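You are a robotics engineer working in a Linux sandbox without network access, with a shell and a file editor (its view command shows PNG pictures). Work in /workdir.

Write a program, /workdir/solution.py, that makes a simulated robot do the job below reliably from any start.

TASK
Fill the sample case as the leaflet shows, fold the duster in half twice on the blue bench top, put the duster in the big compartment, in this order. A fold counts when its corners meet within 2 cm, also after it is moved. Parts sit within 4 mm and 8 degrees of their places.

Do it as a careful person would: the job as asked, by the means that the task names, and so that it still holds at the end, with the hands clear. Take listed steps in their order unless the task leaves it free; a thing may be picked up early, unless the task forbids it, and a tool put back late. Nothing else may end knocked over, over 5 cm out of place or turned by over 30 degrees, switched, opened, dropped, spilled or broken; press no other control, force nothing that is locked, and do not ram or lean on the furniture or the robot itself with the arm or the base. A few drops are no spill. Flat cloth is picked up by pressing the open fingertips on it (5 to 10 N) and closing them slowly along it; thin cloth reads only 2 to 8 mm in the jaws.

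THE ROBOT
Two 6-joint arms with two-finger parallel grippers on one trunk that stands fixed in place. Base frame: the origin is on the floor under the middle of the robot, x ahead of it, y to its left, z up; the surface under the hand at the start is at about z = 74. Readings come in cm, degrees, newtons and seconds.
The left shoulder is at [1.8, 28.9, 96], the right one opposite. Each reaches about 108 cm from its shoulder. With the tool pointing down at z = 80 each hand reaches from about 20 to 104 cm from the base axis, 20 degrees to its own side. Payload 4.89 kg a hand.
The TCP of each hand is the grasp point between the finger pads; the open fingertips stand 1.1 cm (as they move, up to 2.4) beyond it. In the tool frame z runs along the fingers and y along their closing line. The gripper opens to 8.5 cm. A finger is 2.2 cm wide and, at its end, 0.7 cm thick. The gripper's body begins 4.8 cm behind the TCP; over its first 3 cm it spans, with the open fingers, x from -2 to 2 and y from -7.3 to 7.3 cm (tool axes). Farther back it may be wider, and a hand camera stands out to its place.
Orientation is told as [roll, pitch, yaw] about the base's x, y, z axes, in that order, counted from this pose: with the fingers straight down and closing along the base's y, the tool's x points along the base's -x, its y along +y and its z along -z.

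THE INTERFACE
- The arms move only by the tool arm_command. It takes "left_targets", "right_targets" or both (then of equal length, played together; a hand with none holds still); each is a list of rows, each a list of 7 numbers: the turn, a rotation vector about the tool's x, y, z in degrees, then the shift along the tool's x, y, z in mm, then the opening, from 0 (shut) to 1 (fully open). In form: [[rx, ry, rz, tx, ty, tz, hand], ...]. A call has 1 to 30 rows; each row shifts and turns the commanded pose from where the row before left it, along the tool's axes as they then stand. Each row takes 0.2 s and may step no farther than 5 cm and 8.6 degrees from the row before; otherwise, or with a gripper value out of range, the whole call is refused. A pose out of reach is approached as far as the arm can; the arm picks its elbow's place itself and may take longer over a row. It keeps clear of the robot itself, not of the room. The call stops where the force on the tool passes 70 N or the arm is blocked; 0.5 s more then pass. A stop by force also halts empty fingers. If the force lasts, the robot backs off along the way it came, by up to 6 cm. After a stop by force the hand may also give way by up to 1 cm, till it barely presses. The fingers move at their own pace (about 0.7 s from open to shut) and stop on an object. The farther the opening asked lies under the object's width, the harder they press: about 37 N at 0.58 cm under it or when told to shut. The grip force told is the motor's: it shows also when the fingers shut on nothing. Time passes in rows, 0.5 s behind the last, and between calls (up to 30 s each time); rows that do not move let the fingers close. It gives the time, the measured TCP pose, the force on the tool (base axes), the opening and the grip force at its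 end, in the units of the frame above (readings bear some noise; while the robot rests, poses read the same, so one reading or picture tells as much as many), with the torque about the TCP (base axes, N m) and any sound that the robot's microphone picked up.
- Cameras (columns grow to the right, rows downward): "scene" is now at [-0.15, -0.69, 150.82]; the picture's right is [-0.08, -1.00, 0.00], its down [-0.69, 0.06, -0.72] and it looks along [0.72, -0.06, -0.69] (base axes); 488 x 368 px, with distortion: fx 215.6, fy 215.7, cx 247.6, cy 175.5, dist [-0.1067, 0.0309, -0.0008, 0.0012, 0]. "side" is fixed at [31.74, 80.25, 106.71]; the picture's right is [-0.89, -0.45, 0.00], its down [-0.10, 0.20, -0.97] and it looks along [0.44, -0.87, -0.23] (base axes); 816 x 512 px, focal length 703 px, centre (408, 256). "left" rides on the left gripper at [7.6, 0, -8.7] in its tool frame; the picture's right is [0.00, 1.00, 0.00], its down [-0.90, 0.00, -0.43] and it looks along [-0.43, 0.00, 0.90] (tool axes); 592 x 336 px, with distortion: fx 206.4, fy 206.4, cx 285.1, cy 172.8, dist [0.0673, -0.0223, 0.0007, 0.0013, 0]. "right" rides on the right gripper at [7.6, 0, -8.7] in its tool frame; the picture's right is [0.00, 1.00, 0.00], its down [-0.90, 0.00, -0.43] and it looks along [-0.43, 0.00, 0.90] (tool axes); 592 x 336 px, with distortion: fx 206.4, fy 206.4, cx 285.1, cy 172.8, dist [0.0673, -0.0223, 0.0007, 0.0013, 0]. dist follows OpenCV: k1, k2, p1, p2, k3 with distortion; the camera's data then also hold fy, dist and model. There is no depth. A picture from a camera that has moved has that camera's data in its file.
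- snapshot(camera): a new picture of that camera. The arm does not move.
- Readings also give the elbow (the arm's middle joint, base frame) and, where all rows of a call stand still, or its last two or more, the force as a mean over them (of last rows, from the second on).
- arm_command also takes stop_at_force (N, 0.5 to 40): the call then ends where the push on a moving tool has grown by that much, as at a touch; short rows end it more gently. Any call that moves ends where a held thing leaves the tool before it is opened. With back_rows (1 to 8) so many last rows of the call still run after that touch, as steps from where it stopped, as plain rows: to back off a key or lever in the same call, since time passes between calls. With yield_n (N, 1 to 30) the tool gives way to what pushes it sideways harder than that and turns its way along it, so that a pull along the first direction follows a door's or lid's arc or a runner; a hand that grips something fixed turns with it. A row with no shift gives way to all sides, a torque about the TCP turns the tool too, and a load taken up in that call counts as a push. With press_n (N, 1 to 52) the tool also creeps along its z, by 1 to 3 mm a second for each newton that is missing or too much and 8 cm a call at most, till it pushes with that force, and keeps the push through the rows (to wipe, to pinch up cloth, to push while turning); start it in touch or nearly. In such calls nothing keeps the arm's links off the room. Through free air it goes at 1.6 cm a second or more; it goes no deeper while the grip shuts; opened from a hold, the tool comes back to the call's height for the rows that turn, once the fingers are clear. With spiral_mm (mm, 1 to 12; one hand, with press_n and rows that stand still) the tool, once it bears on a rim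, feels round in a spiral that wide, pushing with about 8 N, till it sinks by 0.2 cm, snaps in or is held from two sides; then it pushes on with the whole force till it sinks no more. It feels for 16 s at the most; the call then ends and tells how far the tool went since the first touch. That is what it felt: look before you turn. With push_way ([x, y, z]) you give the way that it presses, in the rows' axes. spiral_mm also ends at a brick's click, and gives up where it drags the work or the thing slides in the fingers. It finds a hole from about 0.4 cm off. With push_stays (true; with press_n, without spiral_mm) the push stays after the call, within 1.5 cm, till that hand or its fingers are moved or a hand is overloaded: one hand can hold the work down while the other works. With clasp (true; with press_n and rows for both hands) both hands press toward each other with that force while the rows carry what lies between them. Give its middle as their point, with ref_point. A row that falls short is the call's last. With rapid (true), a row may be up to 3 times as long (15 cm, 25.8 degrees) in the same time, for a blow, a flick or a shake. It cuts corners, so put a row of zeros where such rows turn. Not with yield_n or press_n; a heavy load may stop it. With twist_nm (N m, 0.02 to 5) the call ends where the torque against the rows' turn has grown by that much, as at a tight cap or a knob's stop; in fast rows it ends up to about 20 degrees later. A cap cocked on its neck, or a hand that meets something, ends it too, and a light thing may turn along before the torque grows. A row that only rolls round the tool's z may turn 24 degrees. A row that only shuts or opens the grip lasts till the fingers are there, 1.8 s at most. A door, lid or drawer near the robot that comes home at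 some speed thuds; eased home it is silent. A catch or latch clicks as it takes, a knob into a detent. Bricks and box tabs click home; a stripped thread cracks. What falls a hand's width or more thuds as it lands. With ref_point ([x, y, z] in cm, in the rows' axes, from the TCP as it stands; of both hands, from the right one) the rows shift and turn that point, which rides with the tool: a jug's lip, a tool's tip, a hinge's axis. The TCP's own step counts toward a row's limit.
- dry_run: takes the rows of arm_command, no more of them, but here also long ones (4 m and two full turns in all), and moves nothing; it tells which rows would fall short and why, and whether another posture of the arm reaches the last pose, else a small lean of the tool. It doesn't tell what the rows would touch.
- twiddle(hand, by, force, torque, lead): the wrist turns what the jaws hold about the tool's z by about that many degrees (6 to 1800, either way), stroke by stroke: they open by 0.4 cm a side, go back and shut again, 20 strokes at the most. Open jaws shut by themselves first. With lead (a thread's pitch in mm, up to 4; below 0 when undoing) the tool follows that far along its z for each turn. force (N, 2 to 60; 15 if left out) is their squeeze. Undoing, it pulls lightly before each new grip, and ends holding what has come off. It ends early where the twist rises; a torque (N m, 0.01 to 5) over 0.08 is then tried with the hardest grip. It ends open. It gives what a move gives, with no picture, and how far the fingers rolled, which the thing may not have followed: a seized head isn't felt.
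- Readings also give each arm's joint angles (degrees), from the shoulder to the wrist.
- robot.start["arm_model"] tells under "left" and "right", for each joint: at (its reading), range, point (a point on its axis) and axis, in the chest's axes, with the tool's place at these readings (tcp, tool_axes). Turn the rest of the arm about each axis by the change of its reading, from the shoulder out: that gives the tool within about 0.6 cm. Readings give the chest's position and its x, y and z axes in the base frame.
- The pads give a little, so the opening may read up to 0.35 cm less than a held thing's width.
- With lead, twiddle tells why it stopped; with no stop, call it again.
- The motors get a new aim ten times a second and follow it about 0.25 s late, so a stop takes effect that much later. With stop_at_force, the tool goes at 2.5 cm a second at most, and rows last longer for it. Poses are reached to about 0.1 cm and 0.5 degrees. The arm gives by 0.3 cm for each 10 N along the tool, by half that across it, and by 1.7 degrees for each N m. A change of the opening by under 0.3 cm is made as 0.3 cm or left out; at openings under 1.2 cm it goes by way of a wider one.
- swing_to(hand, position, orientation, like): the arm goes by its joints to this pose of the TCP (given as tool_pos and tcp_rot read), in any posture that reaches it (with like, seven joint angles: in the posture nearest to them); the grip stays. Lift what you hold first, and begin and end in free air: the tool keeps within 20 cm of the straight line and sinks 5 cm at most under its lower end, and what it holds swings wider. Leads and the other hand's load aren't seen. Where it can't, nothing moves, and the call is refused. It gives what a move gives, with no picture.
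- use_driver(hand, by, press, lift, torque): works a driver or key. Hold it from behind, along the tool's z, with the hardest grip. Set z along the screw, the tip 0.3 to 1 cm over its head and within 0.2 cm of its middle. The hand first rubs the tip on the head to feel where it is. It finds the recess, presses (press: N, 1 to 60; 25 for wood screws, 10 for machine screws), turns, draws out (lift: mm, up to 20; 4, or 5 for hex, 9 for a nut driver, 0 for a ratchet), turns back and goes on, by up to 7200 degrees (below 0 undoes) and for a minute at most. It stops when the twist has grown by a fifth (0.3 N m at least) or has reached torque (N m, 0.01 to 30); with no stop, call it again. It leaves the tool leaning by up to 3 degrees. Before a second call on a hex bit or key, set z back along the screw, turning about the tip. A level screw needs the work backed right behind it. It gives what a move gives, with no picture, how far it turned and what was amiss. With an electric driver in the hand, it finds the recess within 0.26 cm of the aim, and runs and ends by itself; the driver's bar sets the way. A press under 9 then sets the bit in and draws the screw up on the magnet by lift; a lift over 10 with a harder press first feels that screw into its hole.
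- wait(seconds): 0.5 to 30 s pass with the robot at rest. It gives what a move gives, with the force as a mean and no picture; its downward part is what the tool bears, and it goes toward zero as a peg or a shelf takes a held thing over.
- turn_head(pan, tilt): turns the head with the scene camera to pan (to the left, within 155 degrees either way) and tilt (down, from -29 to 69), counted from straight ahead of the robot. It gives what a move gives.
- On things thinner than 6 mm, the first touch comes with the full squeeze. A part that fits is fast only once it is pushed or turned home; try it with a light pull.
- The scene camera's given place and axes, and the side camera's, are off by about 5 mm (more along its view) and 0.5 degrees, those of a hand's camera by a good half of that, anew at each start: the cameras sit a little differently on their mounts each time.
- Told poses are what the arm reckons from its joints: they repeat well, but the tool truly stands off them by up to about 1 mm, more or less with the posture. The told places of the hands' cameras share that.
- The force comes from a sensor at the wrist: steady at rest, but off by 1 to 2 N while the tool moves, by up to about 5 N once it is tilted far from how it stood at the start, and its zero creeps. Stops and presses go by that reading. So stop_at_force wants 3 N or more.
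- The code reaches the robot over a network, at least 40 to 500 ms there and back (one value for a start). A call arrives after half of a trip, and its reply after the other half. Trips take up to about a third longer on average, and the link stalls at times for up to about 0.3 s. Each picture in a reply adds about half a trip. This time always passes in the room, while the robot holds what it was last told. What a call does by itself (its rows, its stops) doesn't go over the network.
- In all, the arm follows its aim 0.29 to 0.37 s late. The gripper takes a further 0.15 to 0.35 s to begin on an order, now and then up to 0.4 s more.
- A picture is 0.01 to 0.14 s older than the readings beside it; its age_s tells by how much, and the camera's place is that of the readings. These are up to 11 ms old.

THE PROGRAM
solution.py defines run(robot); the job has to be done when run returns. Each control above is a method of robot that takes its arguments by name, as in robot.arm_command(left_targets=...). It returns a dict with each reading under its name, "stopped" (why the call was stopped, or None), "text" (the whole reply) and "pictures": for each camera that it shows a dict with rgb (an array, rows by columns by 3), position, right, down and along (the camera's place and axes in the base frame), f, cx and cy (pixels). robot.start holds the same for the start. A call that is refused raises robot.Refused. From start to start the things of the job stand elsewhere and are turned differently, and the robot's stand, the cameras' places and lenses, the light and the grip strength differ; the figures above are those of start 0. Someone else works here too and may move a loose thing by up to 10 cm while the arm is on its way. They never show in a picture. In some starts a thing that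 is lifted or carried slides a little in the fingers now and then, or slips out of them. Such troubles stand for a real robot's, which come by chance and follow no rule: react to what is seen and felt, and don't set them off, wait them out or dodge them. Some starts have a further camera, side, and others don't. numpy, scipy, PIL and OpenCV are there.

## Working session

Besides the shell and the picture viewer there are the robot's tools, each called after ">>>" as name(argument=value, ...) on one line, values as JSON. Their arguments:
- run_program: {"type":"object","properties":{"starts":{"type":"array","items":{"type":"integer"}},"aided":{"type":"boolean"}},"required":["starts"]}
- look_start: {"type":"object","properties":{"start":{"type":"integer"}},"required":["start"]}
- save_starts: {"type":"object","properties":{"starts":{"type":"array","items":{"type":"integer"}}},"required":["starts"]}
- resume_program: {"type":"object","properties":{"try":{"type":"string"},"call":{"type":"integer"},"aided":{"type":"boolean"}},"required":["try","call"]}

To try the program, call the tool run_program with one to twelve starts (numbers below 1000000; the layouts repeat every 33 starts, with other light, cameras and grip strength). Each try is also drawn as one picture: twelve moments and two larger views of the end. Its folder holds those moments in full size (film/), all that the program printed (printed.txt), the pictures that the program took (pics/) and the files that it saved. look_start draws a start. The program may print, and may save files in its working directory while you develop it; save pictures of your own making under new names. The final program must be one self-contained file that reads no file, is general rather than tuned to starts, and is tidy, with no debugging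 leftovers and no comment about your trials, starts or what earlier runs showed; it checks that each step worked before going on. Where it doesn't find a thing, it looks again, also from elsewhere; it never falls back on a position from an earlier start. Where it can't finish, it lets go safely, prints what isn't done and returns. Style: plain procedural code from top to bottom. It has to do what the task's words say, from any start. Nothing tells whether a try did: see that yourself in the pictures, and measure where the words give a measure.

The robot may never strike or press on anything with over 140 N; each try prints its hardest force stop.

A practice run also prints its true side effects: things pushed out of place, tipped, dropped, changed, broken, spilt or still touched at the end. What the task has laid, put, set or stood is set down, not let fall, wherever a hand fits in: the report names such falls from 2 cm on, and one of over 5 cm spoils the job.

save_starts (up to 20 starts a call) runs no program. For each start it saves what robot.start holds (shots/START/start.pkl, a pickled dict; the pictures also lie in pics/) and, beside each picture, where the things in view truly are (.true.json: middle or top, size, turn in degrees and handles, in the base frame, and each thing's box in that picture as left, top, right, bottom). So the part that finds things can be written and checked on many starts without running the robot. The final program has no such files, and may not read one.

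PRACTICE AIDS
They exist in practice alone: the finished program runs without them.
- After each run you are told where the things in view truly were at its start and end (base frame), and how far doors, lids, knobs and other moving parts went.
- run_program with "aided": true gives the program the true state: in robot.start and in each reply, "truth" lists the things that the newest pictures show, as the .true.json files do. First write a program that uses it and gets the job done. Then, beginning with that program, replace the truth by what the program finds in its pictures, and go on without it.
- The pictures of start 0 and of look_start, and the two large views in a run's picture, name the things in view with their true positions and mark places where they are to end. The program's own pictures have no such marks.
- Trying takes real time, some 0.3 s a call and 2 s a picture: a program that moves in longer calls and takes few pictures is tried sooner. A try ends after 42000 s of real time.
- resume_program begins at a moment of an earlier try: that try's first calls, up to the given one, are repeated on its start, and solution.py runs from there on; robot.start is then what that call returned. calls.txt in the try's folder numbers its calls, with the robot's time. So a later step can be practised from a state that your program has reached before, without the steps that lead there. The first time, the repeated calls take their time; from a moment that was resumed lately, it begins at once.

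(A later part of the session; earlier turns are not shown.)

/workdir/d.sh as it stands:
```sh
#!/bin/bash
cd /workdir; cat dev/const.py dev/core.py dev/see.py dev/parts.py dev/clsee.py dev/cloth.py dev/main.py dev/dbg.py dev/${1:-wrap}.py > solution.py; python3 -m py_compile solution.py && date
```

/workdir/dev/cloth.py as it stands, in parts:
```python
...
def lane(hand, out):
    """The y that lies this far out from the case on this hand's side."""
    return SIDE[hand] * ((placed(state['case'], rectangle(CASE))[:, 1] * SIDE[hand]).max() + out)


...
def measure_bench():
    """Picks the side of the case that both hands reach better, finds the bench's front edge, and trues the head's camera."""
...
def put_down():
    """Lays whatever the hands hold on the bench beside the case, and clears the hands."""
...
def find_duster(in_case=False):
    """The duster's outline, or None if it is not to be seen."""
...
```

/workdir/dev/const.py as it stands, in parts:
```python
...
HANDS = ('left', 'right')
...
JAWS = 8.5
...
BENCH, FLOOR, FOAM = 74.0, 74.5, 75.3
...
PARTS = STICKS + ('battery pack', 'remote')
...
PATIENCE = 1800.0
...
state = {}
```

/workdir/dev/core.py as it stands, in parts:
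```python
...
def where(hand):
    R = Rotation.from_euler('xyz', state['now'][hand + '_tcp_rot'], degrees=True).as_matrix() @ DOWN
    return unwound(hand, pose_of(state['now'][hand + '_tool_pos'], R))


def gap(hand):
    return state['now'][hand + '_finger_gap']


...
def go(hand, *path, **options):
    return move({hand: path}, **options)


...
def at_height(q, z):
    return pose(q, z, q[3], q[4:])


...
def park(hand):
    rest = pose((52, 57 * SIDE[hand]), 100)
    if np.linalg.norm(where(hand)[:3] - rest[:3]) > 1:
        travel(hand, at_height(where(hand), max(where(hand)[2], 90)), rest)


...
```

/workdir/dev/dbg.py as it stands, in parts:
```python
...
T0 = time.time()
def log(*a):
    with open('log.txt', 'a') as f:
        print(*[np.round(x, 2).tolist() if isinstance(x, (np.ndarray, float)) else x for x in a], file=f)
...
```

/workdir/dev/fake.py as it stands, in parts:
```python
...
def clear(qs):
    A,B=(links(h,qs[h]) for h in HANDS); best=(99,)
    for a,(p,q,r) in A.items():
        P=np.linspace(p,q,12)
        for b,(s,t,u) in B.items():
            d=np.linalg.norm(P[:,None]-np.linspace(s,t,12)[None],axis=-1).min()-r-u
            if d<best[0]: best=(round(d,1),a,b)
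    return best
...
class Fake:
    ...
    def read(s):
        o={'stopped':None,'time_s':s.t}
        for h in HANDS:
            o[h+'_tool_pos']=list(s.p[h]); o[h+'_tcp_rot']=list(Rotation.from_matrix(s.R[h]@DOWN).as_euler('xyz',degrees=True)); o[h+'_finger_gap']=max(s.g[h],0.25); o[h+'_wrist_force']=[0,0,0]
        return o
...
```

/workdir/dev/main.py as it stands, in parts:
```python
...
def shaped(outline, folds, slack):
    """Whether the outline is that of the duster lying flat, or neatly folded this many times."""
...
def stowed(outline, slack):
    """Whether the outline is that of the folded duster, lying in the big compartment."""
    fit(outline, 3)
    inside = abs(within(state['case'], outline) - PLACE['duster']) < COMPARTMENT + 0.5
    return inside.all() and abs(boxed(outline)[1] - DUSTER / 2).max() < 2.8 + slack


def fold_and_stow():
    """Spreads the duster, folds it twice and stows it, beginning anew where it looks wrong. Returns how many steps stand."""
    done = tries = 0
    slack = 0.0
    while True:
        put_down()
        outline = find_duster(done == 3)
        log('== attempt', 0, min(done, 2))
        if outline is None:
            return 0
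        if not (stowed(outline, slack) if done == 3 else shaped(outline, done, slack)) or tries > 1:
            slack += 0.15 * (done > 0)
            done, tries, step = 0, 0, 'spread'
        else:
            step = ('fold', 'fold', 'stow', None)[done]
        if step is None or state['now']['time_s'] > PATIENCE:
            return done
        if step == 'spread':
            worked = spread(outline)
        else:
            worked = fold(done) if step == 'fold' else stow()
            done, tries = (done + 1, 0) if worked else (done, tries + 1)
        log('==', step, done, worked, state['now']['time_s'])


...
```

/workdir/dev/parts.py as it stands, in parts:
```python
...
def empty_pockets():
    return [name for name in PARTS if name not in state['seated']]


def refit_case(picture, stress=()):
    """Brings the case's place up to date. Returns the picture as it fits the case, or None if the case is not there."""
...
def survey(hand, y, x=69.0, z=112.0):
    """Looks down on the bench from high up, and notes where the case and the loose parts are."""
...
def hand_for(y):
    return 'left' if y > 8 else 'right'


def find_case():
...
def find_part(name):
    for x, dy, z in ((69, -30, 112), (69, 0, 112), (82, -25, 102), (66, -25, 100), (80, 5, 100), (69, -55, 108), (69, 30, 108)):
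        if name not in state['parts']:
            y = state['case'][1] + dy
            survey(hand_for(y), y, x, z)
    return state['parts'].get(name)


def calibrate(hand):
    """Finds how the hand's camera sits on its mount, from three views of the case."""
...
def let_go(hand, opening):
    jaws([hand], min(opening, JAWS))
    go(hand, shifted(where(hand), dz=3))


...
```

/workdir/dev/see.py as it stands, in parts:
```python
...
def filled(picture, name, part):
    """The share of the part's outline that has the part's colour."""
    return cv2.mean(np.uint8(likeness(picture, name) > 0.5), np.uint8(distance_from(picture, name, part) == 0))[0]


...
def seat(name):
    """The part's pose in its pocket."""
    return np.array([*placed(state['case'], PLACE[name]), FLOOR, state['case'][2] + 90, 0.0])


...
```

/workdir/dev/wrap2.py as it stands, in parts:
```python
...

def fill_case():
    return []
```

```bash
cd /workdir && cat dev/cloth.py
```

```text
# ---------------------------------------------------------------- holding the duster
# The duster is worked beside the case. It is taken by its faces where it overhangs the bench's front edge.
# A swing is the angle by which the fingers point down, a slant that by which they point toward the other hand.
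# A grip is the fingertips' x and y in a frame that rides with the cloth, the slant, and the camera's side (1 is outward).

def lane(hand, out):
    """The y that lies this far out from the case on this hand's side."""
    return SIDE[hand] * ((placed(state['case'], rectangle(CASE))[:, 1] * SIDE[hand]).max() + out)


def behind_edge(back, y):
    return np.array([state['front'] + back, y, 0.0])


def view_from(hand, xy, distance, pitch=0):
    """A picture by the hand's camera of this place on the bench, or of the nearest place that the hand gets a view of."""
    park(OTHER[hand])
    for target in np.linspace(xy[:2], (65, 30 * SIDE[hand]), 8):
        views = [viewing(hand, raised(target, BENCH), 0, distance, -SIDE[hand] * aside, pitch) for aside in (0, 8, 16, 24)]
        q = min((q for q in views if q is not None), key=lambda q: max(q[4], 5), default=None)
        if q is not None:
            travel(hand, q, opening=JAWS)
            break
    picture = look(hand)
    rep('look', hand)
    return picture


def measure_bench():
    """Picks the side of the case that both hands reach better, finds the bench's front edge, and trues the head's camera."""
    outer = 'left' if lane('left', 0) < -lane('right', 4) else 'right'
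    y = lane(outer, 15)
    state.update(outer=outer, front=bench_front(view_from(outer, (62, y), 36), y))
    floor = {outer: floor_map(view_from(outer, behind_edge(5, y), 37, ASLANT))}
    park(outer)
    picture = look('scene')
    case, _, share = fit_case([picture], state['case'], empty_pockets(), 0.01)
    shift = [state['front'] - bench_front(picture, y, state['front'], 2.5), (state['case'][1] - case[1]) * (share > 0.4), 0]
    log('head', np.array(shift), share, state['case'] - case)
    state['error']['scene'][:3] += [np.dot(picture[k], shift) for k in ('right', 'down', 'along')]
    state['floor'] = {**floor, 'scene': floor_map(look('scene'))}


def overhang_at(y):
    """How far the duster seems to overhang the bench here, as the head's camera sees it."""
    yellow, origin = yellow_map(look('scene'))
    columns = abs(origin[1] + CELL * np.arange(yellow.shape[1]) - y) < 20
    rows = (yellow - state['floor']['scene'] > 30)[:, columns].sum(1) > 4
    return state['front'] - origin[0] - CELL * rows.argmax() if rows.any() else None


def fingertips(hand):
    q = where(hand)
    return q[:3] + finger_length(gap(hand)) * axes(q)[:, 2]


def holds(hands):
    return all(0.04 < gap(hand) < 2.0 for hand in hands)


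def clamp(hand, tip, swing, slant, camera, turn=0.0, openings=(0.0,)):
    """The pose for holding cloth by its faces with the lower fingertip here, as near these angles as the arm reaches."""
    level = axes(pose((0, 0), 0, -90 * SIDE[hand] * camera, (90, 0)))
    changes = [(change, more) for change in range(-36, 25, 3) for more in range(0, 46, 5) if swing + change > 25]
    for change, more in sorted(changes, key=lambda option: abs(option[0]) + 3 * option[1]) + [(0, 0)]:
        swung = Rotation.from_euler('zyz', [-SIDE[hand] * (slant + more), swing + change, turn], degrees=True).as_matrix()
        poses = [pose_of(tip + swung @ (-finger_length(opening), 0, opening / 2), swung @ level) for opening in openings]
        if all(reachable(hand, q, 80.0) for q in poses):
            break
    return poses[0]


def gather(sides, first, last, **options):
    """Takes the jaws slowly from one opening to the other, while the finger on the given side of each tool's y stays."""
    openings = [first, *np.linspace(first, last, 9), last]
    lagging = np.array([first, first, *openings[:-1]])
    steps = list(zip(-5 * np.diff(lagging), -10 * np.diff(finger_length(lagging)), np.array(openings) / JAWS))
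    state['opening'].update({hand: last for hand in sides})
    call('arm_command', **{hand + '_targets': [[0, 0, 0, 0, float(side * y), float(z), float(opening)] for y, z, opening in steps]
                           for hand, side in sides.items()}, **options)


def pressing(hand, newtons):
    """The push to ask of a hand that now hovers, for it to press down this hard despite its sensor's drift."""
    return newtons + float(np.clip(state['now'][hand + '_wrist_force'][2], -2, 3))


def lower_fingers(hands):
    return {hand: -np.sign(axes(where(hand))[2, 1]) for hand in hands}


def pinch(outline):
    """Presses the open fingers down at the cloth's rim, if it can some way along from a corner, and shuts them along it.

    Returns the hand that holds the cloth, or None.
    """
    corners = cloth_corners(outline)
    sides = [(corner['index'] + way * int(9 / STRIDE)) % len(outline) for corner in corners
             for way, run in zip((1, -1), corner['runs']) if squareness(corner) > 0.7 and run > 12]
    rims = {*sides, *cv2.convexHull(np.float32(outline), returnPoints=False).ravel(), *range(0, len(outline), 15)}
    on_bench = (outline[:, 0] > state['front'] + 3) & (abs(within(state['case'], outline)) > CASE + 3).any(1)
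    in_case = (abs(within(state['case'], outline) - PLACE['duster']) < COMPARTMENT - 1.0).all(1)
    merit = {k: min([5.0] + [np.linalg.norm(outline[k] - corner['tip']) for corner in corners]) + (k in sides) + np.random.rand()
             for k in rims if on_bench[k] or in_case[k]}
    for hand, k in [(hand, k) for hand in (state['side'], OTHER[state['side']]) for k in sorted(merit, key=merit.get, reverse=True)]:
        inward = across(unit(outline[(k + 8) % len(outline)] - outline[k - 8]))
        if cv2.pointPolygonTest(np.float32(outline), tuple(np.float32(outline[k] - 3 * inward)), True) > -2.5:
            continue
        for pitch in (0, 10, -10, 20, -20):
            q = tips_at(outline[k] + inward * BITE / 2, FOAM if in_case[k] else BENCH, wrap(bearing(inward) - 90, 180), BITE, pitch)
            if workable(hand, q) and workable(hand, shifted(q, *(inward * BITE / 2))):
                park(OTHER[hand])
                travel(hand, shifted(q, dz=9), opening=BITE)
                push = pressing(hand, 7)
                go(hand, shifted(q, dz=0.45))
                gather({hand: np.sign(axes(q)[:2, 1] @ inward)}, BITE, 0.0, press_n=push, push_way=[float(-v) for v in axes(q)[2]])
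                go(hand, shifted(where(hand), dz=5), step=3.0)
                rep('pinched', hand)
                log('   side', k in sides)
                if 0.13 < gap(hand) < 2.0:
                    return hand
                release([hand])
                return None
    return None


def slide(hand, start, goal):
    """Presses the open fingertips lightly on the cloth and slides it from one frame to the other."""
    q = tips_at(start, BENCH + 0.4, wrap(start[2]), 8.0)
    change = np.array([*(goal - start)[:2], 0, wrap(goal[2] - start[2]), 0, 0])
    travel(hand, shifted(q, dz=5), opening=8.0)
    push = pressing(hand, 4)
    go(hand, q)
    shares = np.linspace(0, 1, int(max(np.linalg.norm(change[:2]) / 1.2, abs(change[3]) / 5)) + 2)
    go(hand, *[q] * 6, *(q + share * change for share in shares), press_n=push)
    rep('slid', hand)
    go(hand, shifted(where(hand), dz=5))


def take_edge(grasps):
    """Scoops up what overhangs the bench and shuts the jaws on it. A hand's grasp is its y, overhang, slant and camera's side."""
    paths = {}
    for hand, (y, overhang, slant, camera) in grasps.items():
        path = [clamp(hand, np.array([state['front'] + x, y, BENCH + z]), 30, slant, camera, 0, (6.5, 6.5 * (z < 0)))
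                for x, z in ((-overhang - 2.2, 0.5 - overhang), (-0.5, -min(overhang + 0.3, 4)), (-0.25, 0.2))]
        path = [shifted(q, -1.1 * abs(axes(q)[0, 0])) for q in path]
        paths[hand] = [shifted(path[0], dz=9), *path]
    for part, step in ((slice(2), 4.8), (slice(2, 4), 1.5)):
        if (move({hand: path[part] for hand, path in paths.items()}, 6.5, step)
                or any(np.linalg.norm(where(hand)[:3] - path[part][-1][:3]) > 0.8 for hand, path in paths.items())):
            rep('scoop failed', *grasps)
            return False
    rep('scooped', *grasps)
    gather(lower_fingers(grasps), 6.5, 0.0)
    rep('taken', *grasps)
    return holds(grasps)


def held_pose(hand, grip, frame, height, swing):
    return clamp(hand, raised(placed(frame, grip[:2]), BENCH + height), swing, *grip[2:], frame[2])


def bring(grips, *steps, step=3.5, **options):
    """Takes the held cloth through these steps, each a frame, a height and a swing. Returns whether it is still held."""
    stopped = move({hand: [held_pose(hand, grip, *given) for given in steps] for hand, grip in grips.items()}, step=step, **options)
    rep('brought', *grips)
    return not stopped and holds(grips)


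def hang(grips, y, length):
    """Lifts the held cloth till it hangs free in front of the bench."""
    tips = np.mean([fingertips(hand) for hand in grips], 0)
    move({hand: [shifted(where(hand), dz=3)] for hand in grips})
    return bring(grips, (behind_edge((tips[0] - state['front']) / 2, (tips[1] + y) / 2), length * 0.8, 80),
                 (behind_edge(-6, y), length + 2, 90), step=4.5)


def drape(grips, y, length, way, wanted=3.4):
    """Draws the hanging cloth back over the bench's edge, at first this way, till it seems to overhang as far as wanted."""
    def comfortable(hand, back):
        q = held_pose(hand, grips[hand], behind_edge(back, y), 5, 90)
        return reachable(hand, q) and axes(q)[0, 2] < 0.6 and axes(q)[2, 2] < -0.55 and q[0] < 92

    most = next((back for back in range(34, 10, -1) if all(comfortable(hand, back) for hand in grips)), 10)
    log('   most', most)
    steps = [(behind_edge(-7, y), 14, 90)]
    for _ in range(10):
        if not bring(grips, *steps, (behind_edge(min(way, most), y), 6 + max(way - most, 0) / 0.7, 90), step=3.5):
            return False
        overhang = overhang_at(y)
        if overhang is None:
            return False
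        excess = overhang - wanted
        rep('head'); log('   excess', way, excess)
        if abs(excess) < 0.9:
            return True
        if excess > 0:
            steps, way = [], way + max(0.75 * excess, 1.0, 1.35 * excess - 2.2)
        elif way > 3 and hang(grips, y, length):
            steps, way = [(behind_edge(-7, y), 14, 90)], max(way + excess - 1.5, 3)
        else:
            break
    return False


def release(hands):
    """Lowers the hands near to the bench and lets the cloth go."""
    if max(fingertips(hand)[2] for hand in hands) > BENCH + 4.5:
        move({hand: [shifted(where(hand), dz=BENCH + 3.5 - fingertips(hand)[2])] for hand in hands}, step=3.0)
    jaws(hands, 4.5)
    move({hand: [drawn_back(where(hand), 8)] for hand in hands})
    rep('released', *hands)


def put_down():
    """Lays whatever the hands hold on the bench beside the case, and clears the hands."""
    hands = [hand for hand in HANDS if state['opening'][hand] == 0 and holds([hand])]
    for hand in HANDS:
        if hand not in hands:
            if where(hand)[2] < 82 and where(hand)[0] < state['front'] + 2:
                go(hand, shifted(where(hand), dx=-6), opening=4.5)
            park(hand)
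            state['opening'][hand] = JAWS
    if hands:
        y = np.mean([fingertips(hand)[1] for hand in hands])
        half = np.ptp([fingertips(hand)[1] for hand in hands]) / 2
        grips = {hand: (0, SIDE[hand] * half, 20, -np.sign(SIDE[hand] * where(hand)[3])) for hand in hands}
        y = lane('left' if y > state['case'][1] else 'right', 19 if half else 14)
        bring(grips, (behind_edge(2, y), 28 if half else 38, 90), (behind_edge(14, y), 24, 90), (behind_edge(17, y), 6, 90))
        release(hands)
        for hand in hands:
            park(hand)


# ---------------------------------------------------------------- spreading the duster

def find_duster(in_case=False):
    """The duster's outline, or None if it is not to be seen."""
    compartment = placed(state['case'], PLACE['duster'])
    views = [(hand, behind_edge(back, lane(hand, out)), 42) for back, out in ((14, 16), (30, 0), (8, 35))
             for hand in (state['side'], OTHER[state['side']])]
    for view in [(hand_for(compartment[1] + 8), compartment, 34)] * in_case + views:
        outline = cloth_outline(view_from(*view))
        if outline is not None:
            state['side'] = 'left' if outline[:, 1].mean() > state['case'][1] else 'right'
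            return outline
    return None


def take_tail(hand):
    """Takes the corner that overhangs the bench farthest. Returns how deep it lies in the jaws, or None."""
    tail = tail_of(cloth_outline(look('scene'), state['floor']['scene']))
    rep('head')
    if tail is None:
        return None
    depth, inward = state['front'] - tail['tip'][0] - 0.5, np.clip(wrap(tail['inward']), -30, 30)
    log('   tail', tail['tip'], 'angle', round(tail['angle']), 'inward', round(wrap(tail['inward'])), np.array(tail['runs']), 'depth', depth)
    grasp = (tail['tip'][1] + 0.7 * depth * np.tan(np.radians(inward)), depth + 0.5, 10 if hand == state['outer'] else 28, 1)
    return depth if depth > 1.5 and take_edge({hand: grasp}) else None


def spread(outline):
    """Gets hold of two neighbouring corners, each the lowest point of the hanging duster, and lays it out by them."""
    first = pinch(outline)
    if first is None:
        return False
    second, outer = OTHER[first], state['outer']
    camera, y = -np.sign(SIDE[first] * where(first)[3]), lane(outer, 14)
    grips = {first: (0, 0, 0 if first == outer else 30, camera)}
    state['side'] = outer
    depths = [take_tail(second) if hang({first: (0, 0, 0, camera)}, y, 38) and drape(grips, y, 38, 12) else None]
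    if None in depths:
        return False

    half, y = np.clip(np.linalg.norm(fingertips(first) - fingertips(second)) / 2, 7, 14.5), lane(outer, 19)
    grips = {first: (0, SIDE[first] * half, 25, camera), second: (0, SIDE[second] * half, 40, 1)}
    log('   half', half)
    if not (hang(grips, y, 29) and drape(grips, y, 29, 12)):
        return False
    release([first])
    depths.append(take_tail(first))
    if None in depths:
        return False

    half = DUSTER / 2 - sum(depths) / np.sqrt(8) - 1.0
    grips = {hand: (0, SIDE[hand] * half, 40, 1) for hand in HANDS}
    if not (hang(grips, y, 29) and drape(grips, y, 29, 23, 0.2)) or fingertips(outer)[0] < state['front'] + 12:
        return False
    release(HANDS)
    return True


# ---------------------------------------------------------------- folding and stowing the duster

def offer_edge(folds, y):
    """Slides the cloth till the edge by which it is to be taken overhangs the bench.

    Returns the y of that edge's two ends and how far it overhangs near them, or None.
    """
    hand = state['outer']
    for attempt in range(7):
        outline = cloth_outline(view_from(hand, behind_edge(5, y), 37, ASLANT), state['floor'][hand])
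        if outline is None:
            return None
        frame, length = near_edge(outline, folds)
        log('   edge', frame, length)
        if abs(length - (DUSTER / 2 if folds else DUSTER)) > 5:
            return None
        seen = np.array([state['front'] - outline[abs(outline[:, 1] - aside) < 1.1, 0].min(initial=frame[0] + DUSTER)
                         for aside in placed(frame, [(0, length / 2 - MARGIN), (0, MARGIN - length / 2)])[:, 1]])
        # Seen aslant from in front, what droops over the edge looks longer than it is.
        overhangs = np.minimum(seen, seen / 1.2)
        misses = abs(overhangs - OVERHANG)
        log('   overhangs', seen)
        crossings = outline[abs(outline[:, 0] - state['front'] - 0.5) < 0.5, 1]
        if abs(frame[2]) < 10 and misses.max() < 0.6 + 0.08 * attempt and len(crossings):
            return (crossings.max(), crossings.min()), overhangs
        if abs(frame[2]) > 15:
            point, goal = (DUSTER / (4 if folds == 2 else 2), 0), behind_edge(2, lane(hand, 19) if abs(frame[2]) > 40 else y)
        else:
            frame[0] = state['front'] - overhangs.mean()
            if overhangs.min() > 0 or not folds:
                frame[2] = bearing((length - 2 * MARGIN, overhangs[0] - overhangs[1]))
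            aside = (length / 2 - 7.5) * np.sign(misses[0] - misses[1]) * (np.ptp(overhangs) > 0.7)
            point, goal = (2.6 + max(overhangs.max(), OVERHANG), aside), behind_edge(-OVERHANG, y)
        slide(hand, np.array([*placed(frame, point), frame[2]]), goal + (*point, 0))
    return None


def take_near_edge(folds, y):
    """Takes the cloth by both ends of its near edge. Returns the grips and how deep the edge lies in each, or None."""
    offered = offer_edge(folds, y)
    if offered is None:
        return None
    ends, overhangs = offered
    if not take_edge({hand: (end - MARGIN * SIDE[hand], 1.2 * overhang, 20, 1) for hand, end, overhang in zip(HANDS, ends, overhangs)}):
        return None
    return {hand: (0, SIDE[hand] * ((ends[0] - ends[1]) / 2 - MARGIN), 20, 1) for hand in HANDS}, overhangs - 0.3


def along(frame, *steps):
    """Steps for the held cloth, each given as a distance along the frame's x, a height and a swing."""
    return [(np.array([*placed(frame, (x, 0)), frame[2]]), height, swing) for x, height, swing in steps]


def land(grips, insets, frame, slack, height):
    """Sets the held edge down along this frame's y, lets go at this height and draws the fingers out from under it."""
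    grips = {hand: (inset, *grips[hand][1:]) for hand, inset in zip(HANDS, insets)}
    if not bring(grips, *along(frame, (slack + 2.4, height + 2.2, 60), (slack, height, 60)), step=1.2):
        return False
    gather(lower_fingers(HANDS), 0.0, 3.0)
    rep('opened', *HANDS)
    move({hand: [shifted(where(hand), *(-(insets.max() + 2.2) * heading(frame[2])), 3.1 - height)] for hand in HANDS}, step=0.8)
    rep('landed', *HANDS)
    return True


def fold(folds):
    """Hangs the cloth by its near edge, lays the other half on the bench and brings the held edge over onto it."""
    y = lane(state['outer'], 12 if folds else 19)
    taken = take_near_edge(folds, y)
    if taken is None:
        return False
    grips, insets = taken
    half = grips['left'][1] + MARGIN
    for _ in range(2):
        if not (hang(grips, y, DUSTER - insets.mean())
                and bring(grips, *along(behind_edge(0, y), (-7, 17, 90), (24, 11, 90)), step=3.0)
                and bring(grips, *along(behind_edge(0, y), (19, 11, 88), (14, 10.5, 80), (11.5, 9.5, 72)), step=2.0)):
            return False
        below = [nearest_corner(cloth_outline(look(hand)), placed(behind_edge(3, y), (0, SIDE[hand] * half)), 6) for hand in HANDS]
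        rep('below')
        log('   below', *[c and (np.round(c['tip'], 1).tolist(), round(c['angle']), round(squareness(c), 2)) for c in below])
        if all(corner is not None and abs(corner['angle'] - 90) < 25 for corner in below):
            frame, length = edge_between(*(corner['tip'] for corner in below))
            if abs(length - 2 * half) < 2.5:
                log('   insets', insets, frame)
                return land(grips, insets, frame, 0.1 if folds else 0.4, 2.3)
    return False


def stow():
    """Takes the folded duster by its loose edges and lays it in the big compartment, the far side first."""
    find_case()
    y = lane(state['outer'], 12)
    taken = take_near_edge(2, y)
    if taken is None:
        return False
    grips, insets = taken
    depth, turn = DUSTER / 2 - 0.3, wrap(state['case'][2], 90)
    reach = depth - insets.mean()
    near = np.array([*(placed(state['case'], PLACE['duster']) - heading(turn) * depth / 2), turn])
    log('   stow', placed(state['case'], PLACE['duster']), turn)
    return (bring(grips, *along(behind_edge(0, y), (1, 8, 45), (5, reach + 6, 70)), *along(near, (reach, reach + 6, 70)))
            and bring(grips, *along(near, (reach + 0.5, reach + 1, 70), (depth - reach / 2, reach / 2 + 0.5, 62)), step=1.5)
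            and land(grips, insets, near, 0.2, 1.45))
```

```bash
cd /workdir && cp dev/main.py dev/main_v6.py && cp dev/parts.py dev/parts_v6.py && cp dev/cloth.py dev/cloth_v6.py && python3 - <<'EOF'
import re
p='dev/parts.py'; s=open(p).read()
old=s[s.index('def fill_case():'):]
new='''def check_parts():
    """Looks over the whole case, and forgets the parts that do not show in their pockets."""
    picture = refit_case(survey(hand_for(state['case'][1]), state['case'][1], z=104))
    if picture is not None:
        log('final', [round(filled(picture, name, seat(name)), 2) for name in PARTS])
        state['seated'] = {name for name in state['seated'] if filled(picture, name, seat(name)) > 0.3}
'''
s=s.replace(old,new); open(p,'w').write(s)

p='dev/main.py'; s=open(p).read()
old=s[s.index('def fold_and_stow():'):]
new='''def clear_hands():
    """Lays down whatever the hands hold, and parks them."""
    if 'front' in state:
        put_down()
    for hand in HANDS:
        if state['opening'][hand] == 0 and gap(hand) > 0.5:
            go(hand, at_height(where(hand), BENCH), step=0.5, stop_at_force=3.5)
            let_go(hand, gap(hand) + 1.6)
        park(hand)


def attempt(step, *arguments):
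    """Runs a step. If a move is refused or a picture cannot be read, the hands are cleared and the step has failed."""
    try:
        return step(*arguments)
    except (state['robot'].Refused, ValueError, IndexError, cv2.error) as trouble:
        log('TROUBLE', __import__('traceback').format_exc())
        print(f'{step.__name__} was broken off: {trouble}')
        clear_hands()
        return False


def fill_case():
    """Puts the parts in, in the leaflet's order."""
    for _ in range(3):
        for name in empty_pockets():
            for _ in range(8):
                part = find_part(name) if state['now']['time_s'] < PATIENCE else None
                if part is None:
                    break
                if attempt(put_in, name, part):
                    state['seated'].add(name)
                    break
        check_parts()
        if not empty_pockets():
            return


def fold_and_stow():
    """Spreads the duster, folds it twice and stows it, beginning anew where it looks wrong."""
    done = tries = 0
    slack = 0.0
    while True:
        clear_hands()
        outline = find_duster(done == 3)
        log('== attempt', 0, min(done, 2))
        if outline is None:
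            state['cloth steps'] = 0
            return
        right = tries < 2 and (stowed(outline, slack) if done == 3 else shaped(outline, done, slack))
        state['cloth steps'] = done * right
        if state['cloth steps'] == 3 or state['now']['time_s'] > PATIENCE:
            return
        if not right:
            slack += 0.15 * (done > 0)
            done = tries = 0
            worked = attempt(spread, outline)
            log('==', 'spread', done, worked, state['now']['time_s'])
        elif attempt(fold, done) if done < 2 else attempt(stow):
            done, tries = done + 1, 0
            log('==', 'stow' if done == 3 else 'fold', done, True, state['now']['time_s'])
        else:
            tries += 1
            log('==', 'stow' if done == 2 else 'fold', done, False, state['now']['time_s'])


def do_job():
    if not find_case():
        print('The sample case was not found.')
        return
    for hand in HANDS:
        calibrate(hand)
    fill_case()
    log('left over', empty_pockets(), state['now']['time_s'], int(time.time() - T0))
    measure_bench()
    log('zone', state['outer'], lane(state['outer'], 0), state['front'])
    fold_and_stow()
    check_parts()


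def run(robot):
    state.clear()
    state.update({'cloth steps': 0}, robot=robot, now=dict(robot.start), case=None, parts={}, seated=set(), hindered=set(),
                 side='left', opening={hand: JAWS for hand in HANDS},
                 error={camera: np.zeros(6) for camera in (*HANDS, 'scene')},
                 gain={camera: np.ones(3, np.float32) for camera in (*HANDS, 'scene')})
    attempt(do_job)
    clear_hands()
    undone = [f'the {name} is not in its pocket' for name in empty_pockets()]
    undone += ['the duster is not folded twice'] * (state['cloth steps'] < 2)
    undone += ['the duster is not in its compartment'] * (state['cloth steps'] < 3)
    print('Not done: ' + '; '.join(undone) + '.' if undone else 'Done.')
'''
s=s.replace(old,new).replace("'cloth steps'","'stage'").replace("{'stage': 0}, robot=robot,","robot=robot, stage=0,"); open(p,'w').write(s)
EOF
cat dev/main.py dev/wrap2.py; ./d.sh; python3 chk.py; ls runs | tail -30; cat tl.py; cat dev/t35.py
```

```text
# ---------------------------------------------------------------- the job

def shaped(outline, folds, slack):
    """Whether the outline is that of the duster lying flat, or neatly folded this many times."""
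    _, sides, share = boxed(outline)
    fit(outline, folds)
    if not folds:
        return share * np.prod(sides) > 540 and faces_robot(outline)
    return abs(sides - (DUSTER / folds, DUSTER / 2)).max() < 0.9 + slack and share > 0.9 - slack / 10


def stowed(outline, slack):
    """Whether the outline is that of the folded duster, lying in the big compartment."""
    fit(outline, 3)
    inside = abs(within(state['case'], outline) - PLACE['duster']) < COMPARTMENT + 0.5
    return inside.all() and abs(boxed(outline)[1] - DUSTER / 2).max() < 2.8 + slack


def clear_hands():
    """Lays down whatever the hands hold, and parks them."""
    if 'front' in state:
        put_down()
    for hand in HANDS:
        if state['opening'][hand] == 0 and gap(hand) > 0.5:
            go(hand, at_height(where(hand), BENCH), step=0.5, stop_at_force=3.5)
            let_go(hand, gap(hand) + 1.6)
        park(hand)


def attempt(step, *arguments):
    """Runs a step. If a move is refused or a picture cannot be read, the hands are cleared and the step has failed."""
    try:
        return step(*arguments)
    except (state['robot'].Refused, ValueError, IndexError, cv2.error) as trouble:
        log('TROUBLE', __import__('traceback').format_exc())
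        print(f'{step.__name__} was broken off: {trouble}')
        clear_hands()
        return False


def fill_case():
    """Puts the parts in, in the leaflet's order."""
    for _ in range(3):
        for name in empty_pockets():
            for _ in range(8):
                part = find_part(name) if state['now']['time_s'] < PATIENCE else None
                if part is None:
                    break
                if attempt(put_in, name, part):
                    state['seated'].add(name)
                    break
        check_parts()
        if not empty_pockets():
            return


def fold_and_stow():
    """Spreads the duster, folds it twice and stows it, beginning anew where it looks wrong."""
    done = tries = 0
    slack = 0.0
    while True:
        clear_hands()
        outline = find_duster(done == 3)
        log('== attempt', 0, min(done, 2))
        if outline is None:
            state['stage'] = 0
            return
        right = tries < 2 and (stowed(outline, slack) if done == 3 else shaped(outline, done, slack))
        state['stage'] = done * right
        if state['stage'] == 3 or state['now']['time_s'] > PATIENCE:
            return
        if not right:
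            slack += 0.15 * (done > 0)
            done = tries = 0
            worked = attempt(spread, outline)
            log('==', 'spread', done, worked, state['now']['time_s'])
        elif attempt(fold, done) if done < 2 else attempt(stow):
            done, tries = done + 1, 0
            log('==', 'stow' if done == 3 else 'fold', done, True, state['now']['time_s'])
        else:
            tries += 1
            log('==', 'stow' if done == 2 else 'fold', done, False, state['now']['time_s'])


def do_job():
    if not find_case():
        print('The sample case was not found.')
        return
    for hand in HANDS:
        calibrate(hand)
    fill_case()
    log('left over', empty_pockets(), state['now']['time_s'], int(time.time() - T0))
    measure_bench()
    log('zone', state['outer'], lane(state['outer'], 0), state['front'])
    fold_and_stow()
    check_parts()


def run(robot):
    state.clear()
    state.update(robot=robot, stage=0, now=dict(robot.start), case=None, parts={}, seated=set(), hindered=set(),
                 side='left', opening={hand: JAWS for hand in HANDS},
                 error={camera: np.zeros(6) for camera in (*HANDS, 'scene')},
                 gain={camera: np.ones(3, np.float32) for camera in (*HANDS, 'scene')})
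    attempt(do_job)
    clear_hands()
    undone = [f'the {name} is not in its pocket' for name in empty_pockets()]
    undone += ['the duster is not folded twice'] * (state['stage'] < 2)
    undone += ['the duster is not in its compartment'] * (state['stage'] < 3)
    print('Not done: ' + '; '.join(undone) + '.' if undone else 'Done.')

def fit(outline, folds):
    log('== box', folds, *boxed(outline))
    C = tcorners() if duster() else np.zeros((4, 3))
    if folds: log('== fit', np.array(fold_measures(outline)), np.array([np.linalg.norm((C[a] - C[b])[:2]) for a, b in ((0, 1), (2, 3), (1, 2), (3, 0), (0, 2), (1, 3))]), np.ptp(C[:, 2]))
_run = run
def run(robot):
    LIMIT[:] = (520, 4500)
    try:
        _run(robot)
    except OutOfTime:
        log('out of time')

def fill_case():
    return []
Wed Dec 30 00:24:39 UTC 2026
undefined set()
unused {'init'}
longest line 319 lines 1657
017_start25
017_start4
017_start6
017_start7
017_start8
017_start9
018_start33
018_start34
018_start36
018_start37
018_start38
018_start42
018_start44
018_start45
018_start50
018_start54
018_start63
018_start64
019_start66
019_start68
019_start70
019_start72
019_start73
019_start74
019_start75
019_start76
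019_start82
019_start83
019_start84
019_start86
import sys,re
for r in sys.argv[1:]:
    out=[]
    for l in open(f'runs/{r}/log.txt'):
        w=l.split()
        if l.startswith('zone'): out.append('[%s %s front %s %s]'%(w[1],w[2],w[3],''))
        elif l.startswith('== attempt'): out.append('\n  A%s/%s'%(w[2],w[3]))
        elif l.startswith('== box'): out.append('box'+re.findall(r'\[.*?\]',l)[1].replace(' ','')+w[-1])
        elif l.startswith('=='): out.append(' '.join(w[1:]))
        elif w[0] in('pinched','taken'): out.append(w[0][0]+w[1]+'('+','.join(re.findall(r'gap ([\d.]+)',l))+')')
        elif w[0]=='side': out.append('side' if w[1]=='True' else '')
        elif w[0]=='brought': out.append(''.join('!' for g in re.findall(r'gap ([\d.]+)',l) if float(g)<0.04))
        elif w[0]=='look': out.append('L'+w[1][1:])
        elif w[0]=='excess': out.append('e%.1f'%float(w[-1]))
        elif w[0]=='tail': out.append('d%.1f'%float(w[-1]))
        elif w[0]=='edge': out.append('edge'+''.join(w[1:]))
        elif w[0]=='below' and w[1][0]!='#': out.append('below')
        elif w[0]=='slid': out.append('slid')
        elif w[0]=='released': out.append('R'+w[1][1:])
        elif w[0]=='taut': out.append('taut%.1f/%.1f'%(float(w[1]),float(w[3])))
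        elif w[0]=='stopped:': out.append('STOP '+' '.join(w[4:14]))
    print(r,' '.join(o for o in out if o))
import re,sys,glob,numpy as np,ast
np.set_printoptions(precision=1,suppress=True,floatmode='fixed',sign=' ',linewidth=200)
def corners(l):
    m=re.search(r'\((\[\[.*?\]\])',l); return np.array(ast.literal_eval(m[1]))
for f in sorted(glob.glob('runs/%s_start*/log.txt'%sys.argv[1])):
    L=open(f).read().split('\n')
    for i,l in enumerate(L):
        if l.startswith('   stow') and len(L)>i+8:
            turn=np.radians(float(l.split()[-1])); R=np.array([[np.cos(turn),-np.sin(turn)],[np.sin(turn),np.cos(turn)]])
            j=max(k for k in range(i) if L[k].startswith('== attempt'))
            C0=corners(L[j-1]); order=np.argsort(C0[:,2]); print(f.split('/')[1],'turn %.0f'%np.degrees(turn),L[i-3].strip())
            for k in [j-1]+list(range(i-5,i+9)):
                if '([[' in L[k] :
                    C=corners(L[k])[order]; D=C-C[0]
                    if k>i: D[:,:2]=D[:,:2]@R
                    print('   ',L[k].split()[0].ljust(8),C[0],*D[1:],re.findall(r'gap ([\d.]+)',L[k]))
```

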